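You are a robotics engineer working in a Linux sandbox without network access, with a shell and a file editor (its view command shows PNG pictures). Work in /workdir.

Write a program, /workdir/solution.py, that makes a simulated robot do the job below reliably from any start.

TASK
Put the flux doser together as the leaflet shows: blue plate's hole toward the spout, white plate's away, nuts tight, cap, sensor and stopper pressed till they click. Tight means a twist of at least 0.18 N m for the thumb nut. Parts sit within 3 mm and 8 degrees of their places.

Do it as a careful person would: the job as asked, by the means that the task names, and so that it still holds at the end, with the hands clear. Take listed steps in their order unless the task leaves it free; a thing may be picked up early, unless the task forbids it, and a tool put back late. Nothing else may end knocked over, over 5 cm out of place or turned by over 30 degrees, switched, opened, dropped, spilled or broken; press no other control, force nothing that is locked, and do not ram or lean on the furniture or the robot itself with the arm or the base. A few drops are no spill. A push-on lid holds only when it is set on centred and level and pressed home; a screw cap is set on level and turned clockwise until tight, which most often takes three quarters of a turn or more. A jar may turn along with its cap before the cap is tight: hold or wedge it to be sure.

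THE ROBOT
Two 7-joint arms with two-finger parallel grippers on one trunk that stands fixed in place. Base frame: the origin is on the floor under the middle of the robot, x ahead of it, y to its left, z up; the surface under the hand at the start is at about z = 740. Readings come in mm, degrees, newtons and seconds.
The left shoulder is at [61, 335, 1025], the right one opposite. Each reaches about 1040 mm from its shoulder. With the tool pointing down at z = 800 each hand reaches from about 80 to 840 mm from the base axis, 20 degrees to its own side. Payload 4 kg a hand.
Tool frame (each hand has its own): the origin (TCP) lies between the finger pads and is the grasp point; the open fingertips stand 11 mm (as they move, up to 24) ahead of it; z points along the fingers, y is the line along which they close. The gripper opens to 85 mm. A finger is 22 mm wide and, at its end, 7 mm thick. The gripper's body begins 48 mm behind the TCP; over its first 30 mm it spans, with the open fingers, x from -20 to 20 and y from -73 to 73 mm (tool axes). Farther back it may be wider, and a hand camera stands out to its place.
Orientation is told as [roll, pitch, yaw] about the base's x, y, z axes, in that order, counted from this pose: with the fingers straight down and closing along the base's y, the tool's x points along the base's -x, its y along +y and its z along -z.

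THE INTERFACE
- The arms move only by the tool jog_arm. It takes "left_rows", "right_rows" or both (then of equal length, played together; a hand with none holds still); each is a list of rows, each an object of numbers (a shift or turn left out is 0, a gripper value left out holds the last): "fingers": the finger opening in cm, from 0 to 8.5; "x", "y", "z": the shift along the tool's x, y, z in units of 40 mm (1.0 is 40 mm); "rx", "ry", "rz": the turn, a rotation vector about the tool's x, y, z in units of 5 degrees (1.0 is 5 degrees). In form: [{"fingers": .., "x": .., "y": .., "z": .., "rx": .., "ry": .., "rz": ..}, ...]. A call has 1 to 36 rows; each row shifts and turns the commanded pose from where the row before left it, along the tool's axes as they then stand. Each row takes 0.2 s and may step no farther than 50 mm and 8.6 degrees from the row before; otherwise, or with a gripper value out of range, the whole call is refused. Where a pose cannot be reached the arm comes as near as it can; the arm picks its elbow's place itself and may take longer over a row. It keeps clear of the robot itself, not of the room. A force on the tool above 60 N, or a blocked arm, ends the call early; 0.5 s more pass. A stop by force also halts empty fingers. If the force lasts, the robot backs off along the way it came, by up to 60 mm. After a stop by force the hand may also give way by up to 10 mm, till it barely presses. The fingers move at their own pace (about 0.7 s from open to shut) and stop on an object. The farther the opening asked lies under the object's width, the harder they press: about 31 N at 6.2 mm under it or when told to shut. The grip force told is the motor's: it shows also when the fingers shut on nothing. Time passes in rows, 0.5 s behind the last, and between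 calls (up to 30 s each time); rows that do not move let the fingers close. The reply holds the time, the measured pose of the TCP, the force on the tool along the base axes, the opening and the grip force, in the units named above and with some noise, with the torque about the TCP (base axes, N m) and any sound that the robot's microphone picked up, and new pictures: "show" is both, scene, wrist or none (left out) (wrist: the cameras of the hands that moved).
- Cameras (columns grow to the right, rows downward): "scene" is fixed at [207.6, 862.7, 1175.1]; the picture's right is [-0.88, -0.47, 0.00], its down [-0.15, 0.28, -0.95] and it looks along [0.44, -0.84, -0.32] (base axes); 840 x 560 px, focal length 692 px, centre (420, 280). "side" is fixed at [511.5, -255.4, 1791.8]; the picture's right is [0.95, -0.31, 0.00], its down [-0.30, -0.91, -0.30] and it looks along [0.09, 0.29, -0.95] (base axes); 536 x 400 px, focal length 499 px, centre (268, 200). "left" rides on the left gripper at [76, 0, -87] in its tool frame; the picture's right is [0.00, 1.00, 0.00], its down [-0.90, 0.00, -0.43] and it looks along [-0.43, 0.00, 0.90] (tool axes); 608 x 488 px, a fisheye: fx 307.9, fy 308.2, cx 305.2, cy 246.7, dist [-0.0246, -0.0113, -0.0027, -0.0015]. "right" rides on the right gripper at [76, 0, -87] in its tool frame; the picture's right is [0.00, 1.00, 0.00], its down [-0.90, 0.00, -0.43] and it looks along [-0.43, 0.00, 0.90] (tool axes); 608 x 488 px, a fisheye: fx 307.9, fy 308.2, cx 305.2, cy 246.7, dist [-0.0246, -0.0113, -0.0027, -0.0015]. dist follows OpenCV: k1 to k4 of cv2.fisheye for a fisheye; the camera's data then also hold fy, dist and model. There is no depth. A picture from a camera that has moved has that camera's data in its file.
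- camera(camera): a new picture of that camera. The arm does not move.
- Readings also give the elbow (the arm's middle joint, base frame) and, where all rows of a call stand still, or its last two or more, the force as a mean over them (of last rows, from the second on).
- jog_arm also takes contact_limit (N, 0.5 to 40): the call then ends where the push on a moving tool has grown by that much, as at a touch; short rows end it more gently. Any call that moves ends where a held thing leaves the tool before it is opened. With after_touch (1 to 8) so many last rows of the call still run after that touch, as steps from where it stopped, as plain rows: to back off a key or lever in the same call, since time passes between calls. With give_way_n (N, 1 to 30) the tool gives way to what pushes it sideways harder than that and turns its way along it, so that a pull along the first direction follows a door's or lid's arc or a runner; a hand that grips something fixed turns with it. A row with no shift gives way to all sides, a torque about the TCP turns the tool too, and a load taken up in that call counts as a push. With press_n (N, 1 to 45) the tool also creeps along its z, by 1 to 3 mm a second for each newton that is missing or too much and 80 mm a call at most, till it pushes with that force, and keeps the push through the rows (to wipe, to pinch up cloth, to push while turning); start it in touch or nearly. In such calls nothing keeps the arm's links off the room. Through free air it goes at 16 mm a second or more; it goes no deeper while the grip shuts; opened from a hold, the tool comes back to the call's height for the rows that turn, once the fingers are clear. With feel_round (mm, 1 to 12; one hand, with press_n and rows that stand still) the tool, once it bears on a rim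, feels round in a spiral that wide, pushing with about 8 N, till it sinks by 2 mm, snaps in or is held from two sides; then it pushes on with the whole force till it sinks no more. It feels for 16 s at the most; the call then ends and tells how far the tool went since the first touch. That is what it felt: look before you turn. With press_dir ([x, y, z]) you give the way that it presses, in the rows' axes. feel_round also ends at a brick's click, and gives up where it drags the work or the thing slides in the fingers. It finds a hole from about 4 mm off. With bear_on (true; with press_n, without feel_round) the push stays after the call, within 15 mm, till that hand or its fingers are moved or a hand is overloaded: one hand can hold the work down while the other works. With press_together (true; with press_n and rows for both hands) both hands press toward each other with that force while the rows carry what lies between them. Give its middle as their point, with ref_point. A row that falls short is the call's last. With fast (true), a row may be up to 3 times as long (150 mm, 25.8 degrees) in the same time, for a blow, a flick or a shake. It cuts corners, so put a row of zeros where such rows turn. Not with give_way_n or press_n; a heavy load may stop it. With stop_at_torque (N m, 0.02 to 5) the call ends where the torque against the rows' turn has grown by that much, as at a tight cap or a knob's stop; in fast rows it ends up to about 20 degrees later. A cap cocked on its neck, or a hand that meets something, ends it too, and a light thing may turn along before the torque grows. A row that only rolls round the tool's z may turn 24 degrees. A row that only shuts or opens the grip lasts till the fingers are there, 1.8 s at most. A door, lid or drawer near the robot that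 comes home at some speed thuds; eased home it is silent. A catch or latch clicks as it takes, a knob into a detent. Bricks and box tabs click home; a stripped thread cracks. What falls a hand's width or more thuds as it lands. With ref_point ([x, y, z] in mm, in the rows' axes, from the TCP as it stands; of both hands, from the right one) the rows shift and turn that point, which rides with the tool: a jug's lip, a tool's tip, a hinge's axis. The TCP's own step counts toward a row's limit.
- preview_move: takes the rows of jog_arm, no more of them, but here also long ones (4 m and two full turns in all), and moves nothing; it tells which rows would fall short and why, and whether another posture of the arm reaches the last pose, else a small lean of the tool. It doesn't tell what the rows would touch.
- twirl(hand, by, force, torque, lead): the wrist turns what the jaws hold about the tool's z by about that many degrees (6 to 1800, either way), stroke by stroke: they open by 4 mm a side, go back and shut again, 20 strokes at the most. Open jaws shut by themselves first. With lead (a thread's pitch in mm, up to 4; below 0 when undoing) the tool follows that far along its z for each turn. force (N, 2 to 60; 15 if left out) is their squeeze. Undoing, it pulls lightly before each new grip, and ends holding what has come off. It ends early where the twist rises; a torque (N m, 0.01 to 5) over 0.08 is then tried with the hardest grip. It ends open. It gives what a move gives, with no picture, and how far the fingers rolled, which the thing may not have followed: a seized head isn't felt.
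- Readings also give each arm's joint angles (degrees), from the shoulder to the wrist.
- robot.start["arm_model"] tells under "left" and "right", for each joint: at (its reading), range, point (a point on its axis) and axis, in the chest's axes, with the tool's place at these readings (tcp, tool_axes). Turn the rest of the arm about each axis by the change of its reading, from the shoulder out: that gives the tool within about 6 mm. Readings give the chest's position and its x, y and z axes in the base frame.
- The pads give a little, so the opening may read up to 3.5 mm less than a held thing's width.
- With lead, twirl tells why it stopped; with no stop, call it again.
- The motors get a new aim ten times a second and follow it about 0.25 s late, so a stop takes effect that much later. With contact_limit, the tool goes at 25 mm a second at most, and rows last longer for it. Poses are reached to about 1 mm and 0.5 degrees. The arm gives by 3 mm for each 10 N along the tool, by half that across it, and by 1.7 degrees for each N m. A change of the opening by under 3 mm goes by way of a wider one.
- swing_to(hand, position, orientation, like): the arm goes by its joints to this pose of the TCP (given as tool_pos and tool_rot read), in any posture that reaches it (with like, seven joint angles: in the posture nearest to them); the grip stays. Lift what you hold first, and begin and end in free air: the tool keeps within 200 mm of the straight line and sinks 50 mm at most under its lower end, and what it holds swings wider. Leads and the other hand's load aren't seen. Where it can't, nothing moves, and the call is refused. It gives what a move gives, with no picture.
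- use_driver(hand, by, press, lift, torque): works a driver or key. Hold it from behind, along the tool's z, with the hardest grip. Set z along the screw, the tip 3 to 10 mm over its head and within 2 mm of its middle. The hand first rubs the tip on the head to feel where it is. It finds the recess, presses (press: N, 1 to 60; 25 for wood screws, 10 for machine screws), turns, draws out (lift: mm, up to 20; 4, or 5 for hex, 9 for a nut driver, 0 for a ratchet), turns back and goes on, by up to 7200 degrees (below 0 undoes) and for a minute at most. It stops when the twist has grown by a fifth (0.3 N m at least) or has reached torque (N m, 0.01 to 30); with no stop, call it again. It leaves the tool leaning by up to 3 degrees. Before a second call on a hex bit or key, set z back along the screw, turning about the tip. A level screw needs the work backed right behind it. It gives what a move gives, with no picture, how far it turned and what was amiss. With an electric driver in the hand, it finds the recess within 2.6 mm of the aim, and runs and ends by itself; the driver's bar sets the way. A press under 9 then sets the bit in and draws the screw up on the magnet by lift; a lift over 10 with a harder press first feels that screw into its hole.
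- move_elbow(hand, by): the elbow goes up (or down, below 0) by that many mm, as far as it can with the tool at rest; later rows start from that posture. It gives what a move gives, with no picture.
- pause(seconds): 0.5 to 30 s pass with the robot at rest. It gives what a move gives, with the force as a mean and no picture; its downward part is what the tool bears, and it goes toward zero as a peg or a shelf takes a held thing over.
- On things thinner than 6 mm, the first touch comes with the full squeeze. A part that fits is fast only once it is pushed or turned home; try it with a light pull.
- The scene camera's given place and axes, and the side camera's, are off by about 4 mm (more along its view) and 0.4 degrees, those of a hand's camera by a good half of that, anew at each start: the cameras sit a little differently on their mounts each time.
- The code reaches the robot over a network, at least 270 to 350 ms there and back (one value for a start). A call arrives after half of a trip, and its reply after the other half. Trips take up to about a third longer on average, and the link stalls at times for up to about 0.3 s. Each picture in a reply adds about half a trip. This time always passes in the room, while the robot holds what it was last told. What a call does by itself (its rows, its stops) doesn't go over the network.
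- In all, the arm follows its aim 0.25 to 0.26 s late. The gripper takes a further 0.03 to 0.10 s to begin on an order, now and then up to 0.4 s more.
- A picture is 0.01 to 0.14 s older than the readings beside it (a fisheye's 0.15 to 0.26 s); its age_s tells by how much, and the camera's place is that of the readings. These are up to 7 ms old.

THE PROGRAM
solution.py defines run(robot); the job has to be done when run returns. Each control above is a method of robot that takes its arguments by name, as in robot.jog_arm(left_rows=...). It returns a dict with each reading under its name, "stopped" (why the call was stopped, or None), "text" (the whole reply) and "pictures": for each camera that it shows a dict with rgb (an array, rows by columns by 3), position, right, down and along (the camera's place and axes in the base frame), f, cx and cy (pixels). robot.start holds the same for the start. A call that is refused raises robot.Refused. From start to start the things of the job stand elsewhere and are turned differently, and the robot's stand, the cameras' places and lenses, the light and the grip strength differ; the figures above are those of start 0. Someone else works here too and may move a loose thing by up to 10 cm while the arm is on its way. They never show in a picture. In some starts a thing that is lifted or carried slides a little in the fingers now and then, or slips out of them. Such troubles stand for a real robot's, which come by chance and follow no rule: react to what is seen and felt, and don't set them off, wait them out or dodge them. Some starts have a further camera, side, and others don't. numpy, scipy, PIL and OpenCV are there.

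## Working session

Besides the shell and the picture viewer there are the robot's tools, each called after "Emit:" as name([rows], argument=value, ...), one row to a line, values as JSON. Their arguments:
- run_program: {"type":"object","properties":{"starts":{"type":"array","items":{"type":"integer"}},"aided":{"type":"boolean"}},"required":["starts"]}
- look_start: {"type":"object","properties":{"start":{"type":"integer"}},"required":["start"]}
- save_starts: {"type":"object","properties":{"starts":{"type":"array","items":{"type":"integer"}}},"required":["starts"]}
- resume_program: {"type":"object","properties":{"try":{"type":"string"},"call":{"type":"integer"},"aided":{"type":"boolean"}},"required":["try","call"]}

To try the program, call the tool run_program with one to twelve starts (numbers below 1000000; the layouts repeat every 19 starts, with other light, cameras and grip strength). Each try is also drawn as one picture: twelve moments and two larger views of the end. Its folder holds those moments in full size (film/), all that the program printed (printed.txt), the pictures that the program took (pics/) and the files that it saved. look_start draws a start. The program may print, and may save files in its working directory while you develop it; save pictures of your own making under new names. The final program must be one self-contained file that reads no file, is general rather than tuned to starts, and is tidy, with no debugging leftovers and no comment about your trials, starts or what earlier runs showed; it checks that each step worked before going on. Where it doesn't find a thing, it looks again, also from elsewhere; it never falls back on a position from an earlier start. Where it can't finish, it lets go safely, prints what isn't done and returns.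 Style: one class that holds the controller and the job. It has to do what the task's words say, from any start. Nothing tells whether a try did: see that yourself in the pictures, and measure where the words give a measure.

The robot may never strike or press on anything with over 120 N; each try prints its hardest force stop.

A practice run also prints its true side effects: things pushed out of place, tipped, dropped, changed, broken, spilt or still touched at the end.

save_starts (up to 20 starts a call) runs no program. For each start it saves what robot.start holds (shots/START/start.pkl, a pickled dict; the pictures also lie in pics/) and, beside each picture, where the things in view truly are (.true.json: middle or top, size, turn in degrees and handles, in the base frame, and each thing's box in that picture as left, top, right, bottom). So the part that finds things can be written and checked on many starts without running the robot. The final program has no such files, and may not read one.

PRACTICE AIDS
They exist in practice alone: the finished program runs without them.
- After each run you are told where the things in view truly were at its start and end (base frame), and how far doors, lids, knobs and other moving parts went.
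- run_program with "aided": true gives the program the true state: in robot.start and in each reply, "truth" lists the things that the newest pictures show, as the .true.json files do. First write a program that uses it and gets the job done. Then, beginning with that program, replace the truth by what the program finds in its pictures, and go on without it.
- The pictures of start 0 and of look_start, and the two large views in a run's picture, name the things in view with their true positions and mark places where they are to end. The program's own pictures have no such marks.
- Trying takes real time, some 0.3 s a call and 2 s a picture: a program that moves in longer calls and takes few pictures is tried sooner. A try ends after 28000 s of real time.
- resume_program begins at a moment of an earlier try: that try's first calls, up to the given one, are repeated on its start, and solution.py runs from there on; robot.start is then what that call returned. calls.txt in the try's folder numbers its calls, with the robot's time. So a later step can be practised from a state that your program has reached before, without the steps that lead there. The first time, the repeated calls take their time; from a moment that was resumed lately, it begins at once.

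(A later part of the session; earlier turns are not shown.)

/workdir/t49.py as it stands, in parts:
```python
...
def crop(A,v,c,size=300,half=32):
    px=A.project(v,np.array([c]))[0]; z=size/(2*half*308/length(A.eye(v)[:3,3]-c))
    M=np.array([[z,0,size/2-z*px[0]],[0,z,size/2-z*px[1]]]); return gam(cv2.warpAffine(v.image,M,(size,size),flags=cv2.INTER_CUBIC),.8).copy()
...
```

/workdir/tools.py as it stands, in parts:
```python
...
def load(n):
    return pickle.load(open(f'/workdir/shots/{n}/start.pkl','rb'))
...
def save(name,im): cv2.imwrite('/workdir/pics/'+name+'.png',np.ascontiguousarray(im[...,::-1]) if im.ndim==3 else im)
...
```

View /workdir/check_hidden.png

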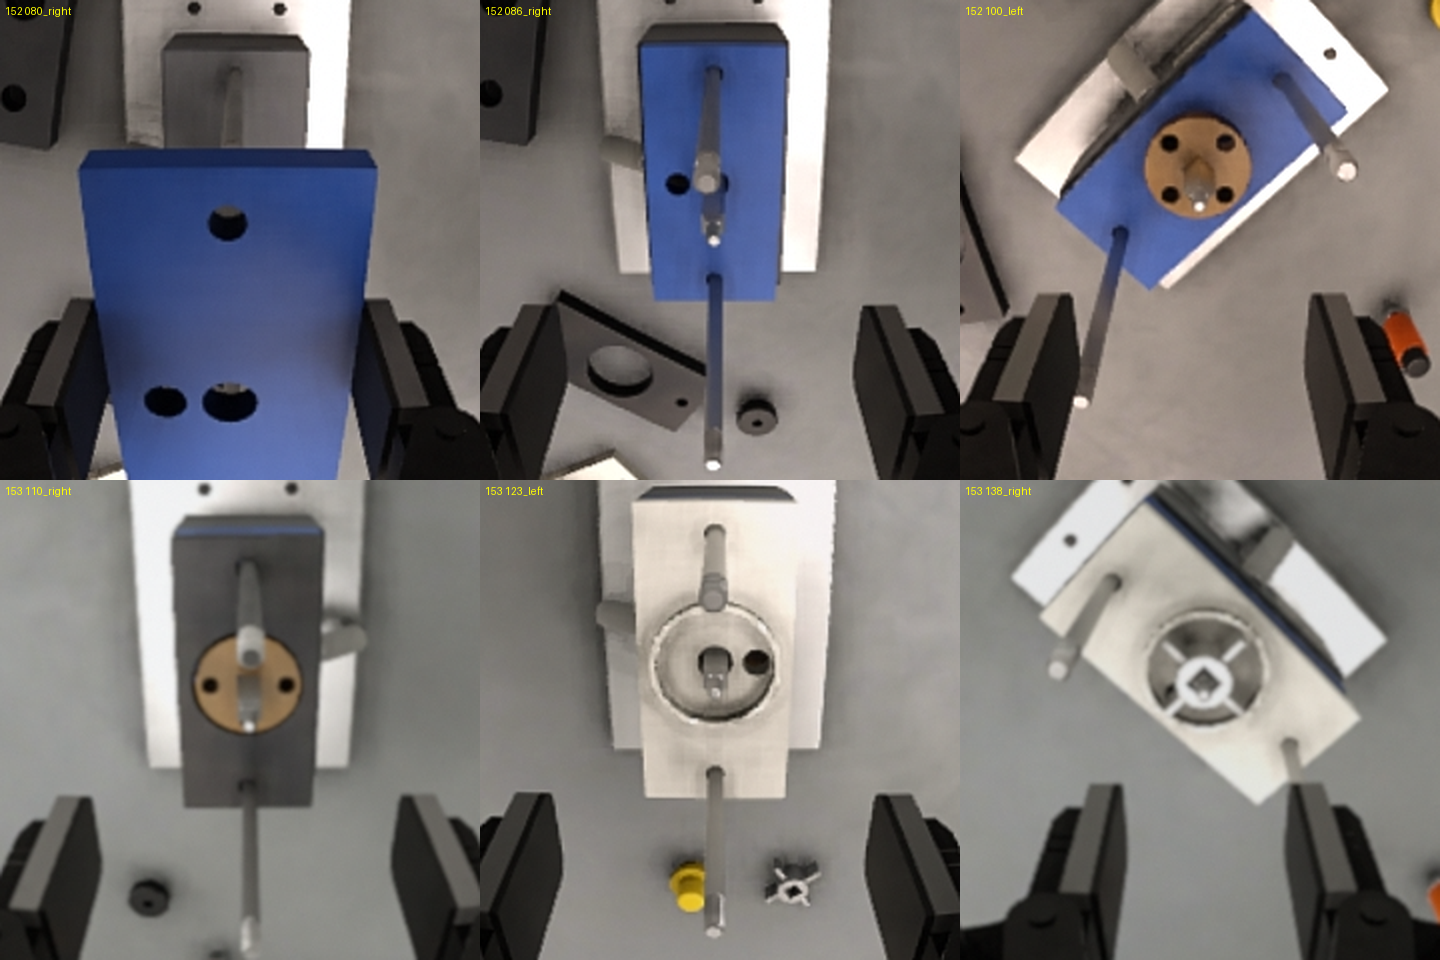

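```bash
cd /workdir && grep -nE "truth|open\(|pickle|import |^class |^def |print\(" solution.py; grep -nE "#" solution.py | head -60; grep -nE "TIGHT|0\.26|snap|click" solution.py
```

```text
2:import re
3:from collections import namedtuple
4:from functools import partial
5:from itertools import product
7:import cv2
8:import numpy as np
9:from scipy import fft
10:from scipy.spatial import cKDTree
11:from scipy.spatial.transform import Rotation
29:def box(size_x, size_y, low, high, x=0.0, y=0.0):
33:def rod(diameter, low, high, x=0.0, y=0.0, form='rod'):
37:def hole(diameter, level, x=0.0, y=0.0):
41:def seam(diameter, level):
45:def plate(thickness):
49:def crosswise(*offsets):
144:def pose_of(position=(0, 0, 0), turn=(0, 0, 0)):
152:def spin(yaw):
156:def carry(pose, points):
160:def inverse(pose):
164:def turn_of(pose):
168:def heading(vector):
172:def wrap(angle, period=360):
176:def length(vector):
180:def raised(pose, height):
184:def height_of(name):
188:def tilt_of(pose):
192:def is_lying(pose):
196:def is_standing(pose):
200:def resting_tilts(name):
204:def next_tilt(tilt):
209:def turned(name, pose, turn):
215:def around(radius, count=6):
220:def grid_around(place, span=190):
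224:def plane(xs, ys, z):
229:def blurred(image, radius):
233:def peaks_of(merit, least, count):
239:def row_between(before, after):
245:def best_of(results):
250:def blend(start, end, share):
255:class Assembler:
1576:                print(f'Trouble: {trouble}.')
1599:        print(f'Not done: {", ".join(step[0] for step in steps)}.' if steps else 'The flux doser is assembled.')
1602:def run(robot):
13:# Lengths are in mm, angles in degrees, poses are 4 x 4 matrices.
14:# A solid is (form, x, y, half size in x, half size in y, bottom, top) in its part's frame, whose
15:# origin lies in the middle of the part's underside. A flat solid is a seam or the mouth of a hole.
16:# A hold is (x, y, yaw, width, height of the fingertips) in the same frame. A part's entry is the
17:# height over its seat at which it first meets the drive.
19:# A dropped part may come to rest at some tilts. It is then gripped by its waist, which has a width
20:# between two heights; the fingers have to stay above the floor's height.
22:# A grip is the tool's pose in the part's frame. The part is taken from a pose either to a seat (in
23:# the drive's frame) or to a place on the table; with no width it is dragged there.
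79:# Hue and its tolerance, the ranges of saturation and of brightness relative to the table's, and the
80:# share of a part's surface that has to show the colour.
97:# The drive, then its parts in the leaflet's order. Sizes are those of the chamfered edges as a camera
98:# sees them. Seats are in the drive's frame, whose -y points to the spout. Where it matters which way
99:# round a part is, its last solid is the hole that tells.
300:    # ---- Seeing: outlines of known solids, fitted to the edges in the hand cameras' pictures ----
468:    # ---- Finding: maps of the table from above, searched for each part's colour and outline ----
793:    # ---- Moving ----
828:            # A tool in free air shows the commanded pose, but for backlash.
971:    # ---- Planning grasps ----
1170:    # ---- Looking around ----
1181:        # White is clipped in a bright picture, yet has to stay well above the grey that it is compared with.
1210:        # Seen from four sides, the drive seems off its place to four sides.
1300:    # ---- Handling a part ----
1310:        # Which side is up shows only from aside; the camera of a leaning hand looks straight down.
1429:            # The fingers don't fit into the white plate's ring; the shaft guides the part the last bit.
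1476:    # ---- The nuts ----
1547:    # ---- The job ----
69:TIGHT = 0.26
120:                [(0, 0, 0, 16, 3)], (0, 0, 110.5), 12, 'click'),
129:                    [(0, 0, 0, 16, 15.5)], (0, 0, 153), 10, 'click'),
131:                   [(0, 0, 0, 18, 24)], (0, 42, 151), 14, 'click'),
1415:    def press_till_click(self):
1417:        while not re.search('heard:.*(snap|click)', self.heard):
1419:                raise RuntimeError(f'the {self.held.name} did not click')
1432:            self.lower(home, {'rest': 3, 'click': 5, 'screw': 9}[part.fastening])
1433:        if part.fastening == 'click':
1434:            self.press_till_click()
1449:        return (part.fastening != 'click' and length(miss[:2, 3]) < 2.5 and tilt_of(miss) < 4 and abs(askew) < 5
1514:            text = self.read(self.robot.twirl(hand=hand, by=by, torque=TIGHT if by > 0 else 2 * TIGHT,
```

```bash
cd /workdir && ls runs/022_start153/pics | grep png | tr '\n' ' ' && python3 - <<'E'
from PIL import Image, ImageDraw
import os,json
names=[p[:-4] for p in sorted(os.listdir('runs/022_start153/pics')) if p.endswith('.png') and 148<=int(p[:3])<=200]
names=[n for n in names if json.load(open(f'runs/022_start153/pics/{n}.json'))['position'][2]>980][:6]
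W=Image.new('RGB',(3*480,2*480))
for i,n in enumerate(names):
    im=Image.open(f'runs/022_start153/pics/{n}.png').crop((185,130,425,370)).resize((480,480),Image.LANCZOS)
    ImageDraw.Draw(im).text((5,5),f'153 {n}',fill=(255,255,0))
    W.paste(im,((i%3)*480,(i//3)*480))
W.save('check_hidden2.png')
E
```

```text
000_left.png 000_right.png 000_scene.png 000_side.png 005_left.png 008_left.png 010_left.png 013_left.png 015_left.png 018_left.png 022_right.png 024_right.png 027_right.png 029_right.png 032_right.png 034_right.png 037_right.png 039_right.png 042_right.png 044_right.png 048_left.png 051_left.png 054_left.png 056_left.png 060_right.png 065_right.png 069_right.png 073_right.png 079_right.png 083_right.png 087_left.png 093_left.png 099_right.png 104_right.png 110_right.png 115_left.png 120_left.png 123_left.png 129_right.png 135_right.png 138_right.png 142_left.png 148_left.png 152_left.png 157_right.png 162_right.png 165_right.png 168_right.png 172_right.png 175_right.png 179_right.png 183_right.png 210_right.png 215_left.png 219_left.png 242_left.png 246_right.png 252_right.png 258_right.png 262_right.png 265_right.png 269_right.png 272_left.png 274_left.png 276_left.png 280_left.png 283_left.png 287_right.png 291_right.png 294_right.png 
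```

View /workdir/check_hidden2.png

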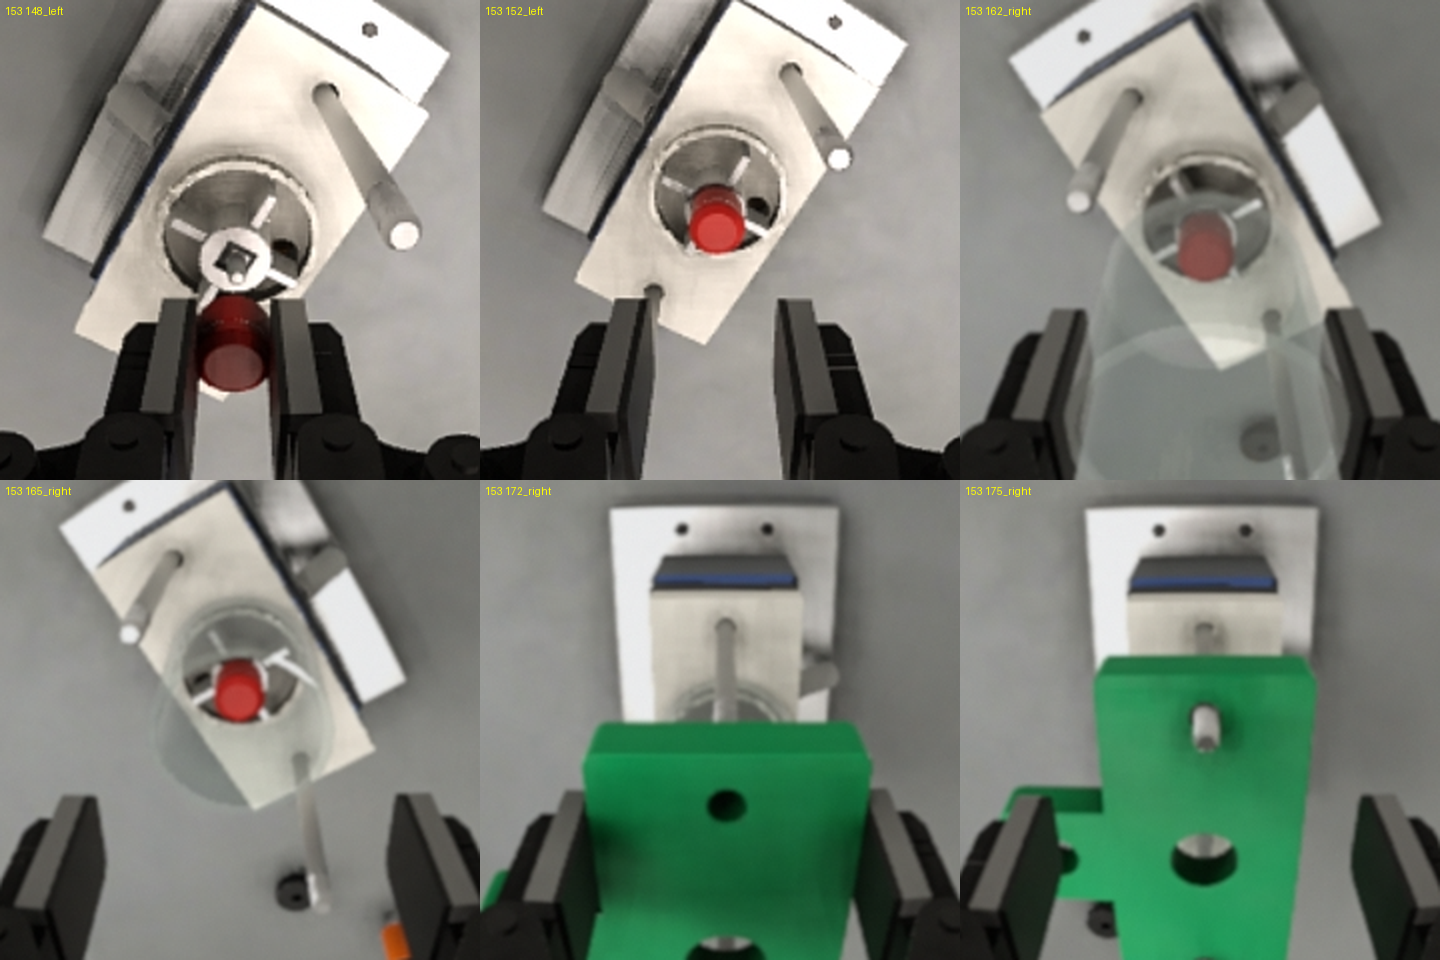

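```bash
cd /workdir && sed -n 1476,1603p solution.py
```

```text
    # ---- The nuts ----

    def nut_stance(self, name, hand, height):
        """The tool's pose for turning a nut that stands this high over its seat."""
        grip = self.grips(name)[0][0]
        position = carry(self.seat_of(name), grip[:3, 3] + (0, 0, height))
        return pose_of(position, (0, 0, self.attitude(hand, self.goal[hand])[1])) @ DOWN

    def run_down(self, name, hand):
        """Runs a nut down its stud in long strokes of the wrist, till it is about to touch the holder."""
        step, to_go = 23.5, FREE_THREAD
        lead = THREAD_PITCH * step / 360
        self.follow(hand, [self.nut_stance(name, hand, to_go)], opening=36)
        for _ in range(11):
            back = int((160 + SIDES[hand] * self.joints[hand][6]) / step)
            self.jog(hand, [{'fingers': 3.6}] + [{'rz': -step / 5}] * back)
            count = min(round(to_go / lead), int((160 - SIDES[hand] * self.joints[hand][6]) / step))
            centring = row_between(self.goal[hand], self.nut_stance(name, hand, 0.6 + to_go))
            before = heading(self.tool[hand][:, 0])
            stroke = [{'z': lead / 40, 'rz': step / 5}] * count
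            self.jog(hand, [centring, {'fingers': 2.3}, *stroke], stop_at_torque=0.22)
            to_go -= THREAD_PITCH * (wrap(before - heading(self.tool[hand][:, 0]) - 160) + 160) / 360
            if to_go < 2 * lead:
                return

    def turn_nut(self, name, by):
        """Turns a nut on its stud till it is tight, or back by so many degrees; returns how far it went."""
        hand = self.nearer_hand(self.drive)
        self.use(hand)
        outward = heading(self.wrist_offset(hand, self.seat_of(name) @ DOWN))
        self.travel(hand, pose_of(carry(self.seat_of(name), (0, 0, 65)), (0, 0, outward + 180)) @ DOWN, 38)
        self.track_drive(self.look(hand))
        stance = self.nut_stance(name, hand, 1)
        self.follow(hand, [raised(stance, 25), stance], 10, contact_limit=6)
        if self.tool[hand][2, 3] > stance[2, 3] + 4:
            raise RuntimeError(f'the fingers do not get round the {name}')
        rolled = 0
        for _ in range(4):
            text = self.read(self.robot.twirl(hand=hand, by=by, torque=TIGHT if by > 0 else 2 * TIGHT,
                                              lead=THREAD_PITCH * np.sign(by)))['text']
            self.reset_goal(hand)
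            rolled += sum(abs(float(angle)) for angle in re.findall(r'rolled: (-?[\d.]+)', text))
            slipped = re.search(r'at about ([\d.]+) N', text)
            if by < 0 or 'torque asked for' in text or slipped and float(slipped.group(1)) > 0.22:
                self.let_go(hand, TABLE + 225)
                return rolled
        raise RuntimeError(f'the {name} does not get tight')

    def holder_tilt(self, hand):
        """By how many degrees the holder's end under the first nut lies lower than the other."""
        view = self.look(hand)
        self.track_drive(view)
        seat, nuts = self.seat_of('holder'), [(NUT.solids, self.seat_of(name)) for name in NUTS]
        pose, _ = best_of([self.fit(PARTS['holder'].solids, [view], seat @ pose_of((0, 0, abs(tilt) / 2), (0, tilt, 0)),
                                    (1, 1, 1, 0.3, 2, 0.5), (4, 2.5, 1.5), screens=nuts) for tilt in (-3, 0, 3)])
        return turn_of(inverse(seat) @ pose)[1]

    def tighten_nuts(self):
        """Tightens the nuts in turn; the holder rocks on the barrel, so neither may run ahead."""
        order = NUTS[::-1]
        for _ in range(3):
            for turn, name in enumerate(order * 2):
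                if self.turn_nut(name, 900) < 45 and turn:
                    break
            tilt = self.holder_tilt(self.active)
            if abs(tilt) < 1.1:
                return True
            order = NUTS[::-1] if tilt > 0 else NUTS
            self.turn_nut(order[1], -(12 * np.radians(abs(tilt)) + 0.6) / THREAD_PITCH * 360)
        raise RuntimeError('the holder does not come level')

    # ---- The job ----

    def recover(self):
        """Frees the working hand after a trouble, letting go of what is stuck, and looks after the drive."""
        hand = self.active
        at_drive = self.drive is not None and length(self.tool[hand][:2, 3] - self.drive[:2, 3]) < 70
        level = max(self.tool[hand][2, 3], TABLE + (225 if at_drive else 95))
        if not self.held or self.go_to_level(hand, level, step=15, contact_limit=10):
            self.trail += [self.tool[hand]] if self.held else []
            self.let_go(hand, level)
        self.use(hand)
        if self.held:
            self.set_down()
        if self.surveyed:
            self.find_drive()

    def persist(self, step, attempts):
        """Repeats a step, clearing up after each trouble, till it tells that it is done; returns whether it is."""
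        self.trail, self.decoys, self.misgrips = [], [], []
        self.troubles, self.handled, troubled = 0, False, False
        while attempts > 0:
            attempts -= 1
            try:
                if troubled:
                    troubled = False
                    self.recover()
                if step():
                    return True
            except (RuntimeError, LookupError, ValueError, self.robot.Refused) as trouble:
                print(f'Trouble: {trouble}.')
                attempts -= 4 * isinstance(trouble, LookupError)
                self.troubles, troubled = self.troubles + 1, True
        return False

    def withdraw(self):
        """Puts back what is still held and takes both hands clear."""
        if self.held:
            self.set_down()
        self.let_go(self.active, TABLE)
        for hand in SIDES:
            self.park(hand)
        return True

    def assemble(self):
        steps = [('finding the drive', self.survey, 4)]
        for name in list(PARTS)[1:]:
            steps.append((f'mounting the {name}', partial(self.install, name), 15))
            if name == NUTS[-1]:
                steps.append(('tightening the nuts', self.tighten_nuts, 3))
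        while steps and self.persist(*steps[0][1:]):
            steps.pop(0)
        self.persist(self.withdraw, 4)
        print(f'Not done: {", ".join(step[0] for step in steps)}.' if steps else 'The flux doser is assembled.')


def run(robot):
    Assembler(robot).assemble()
```

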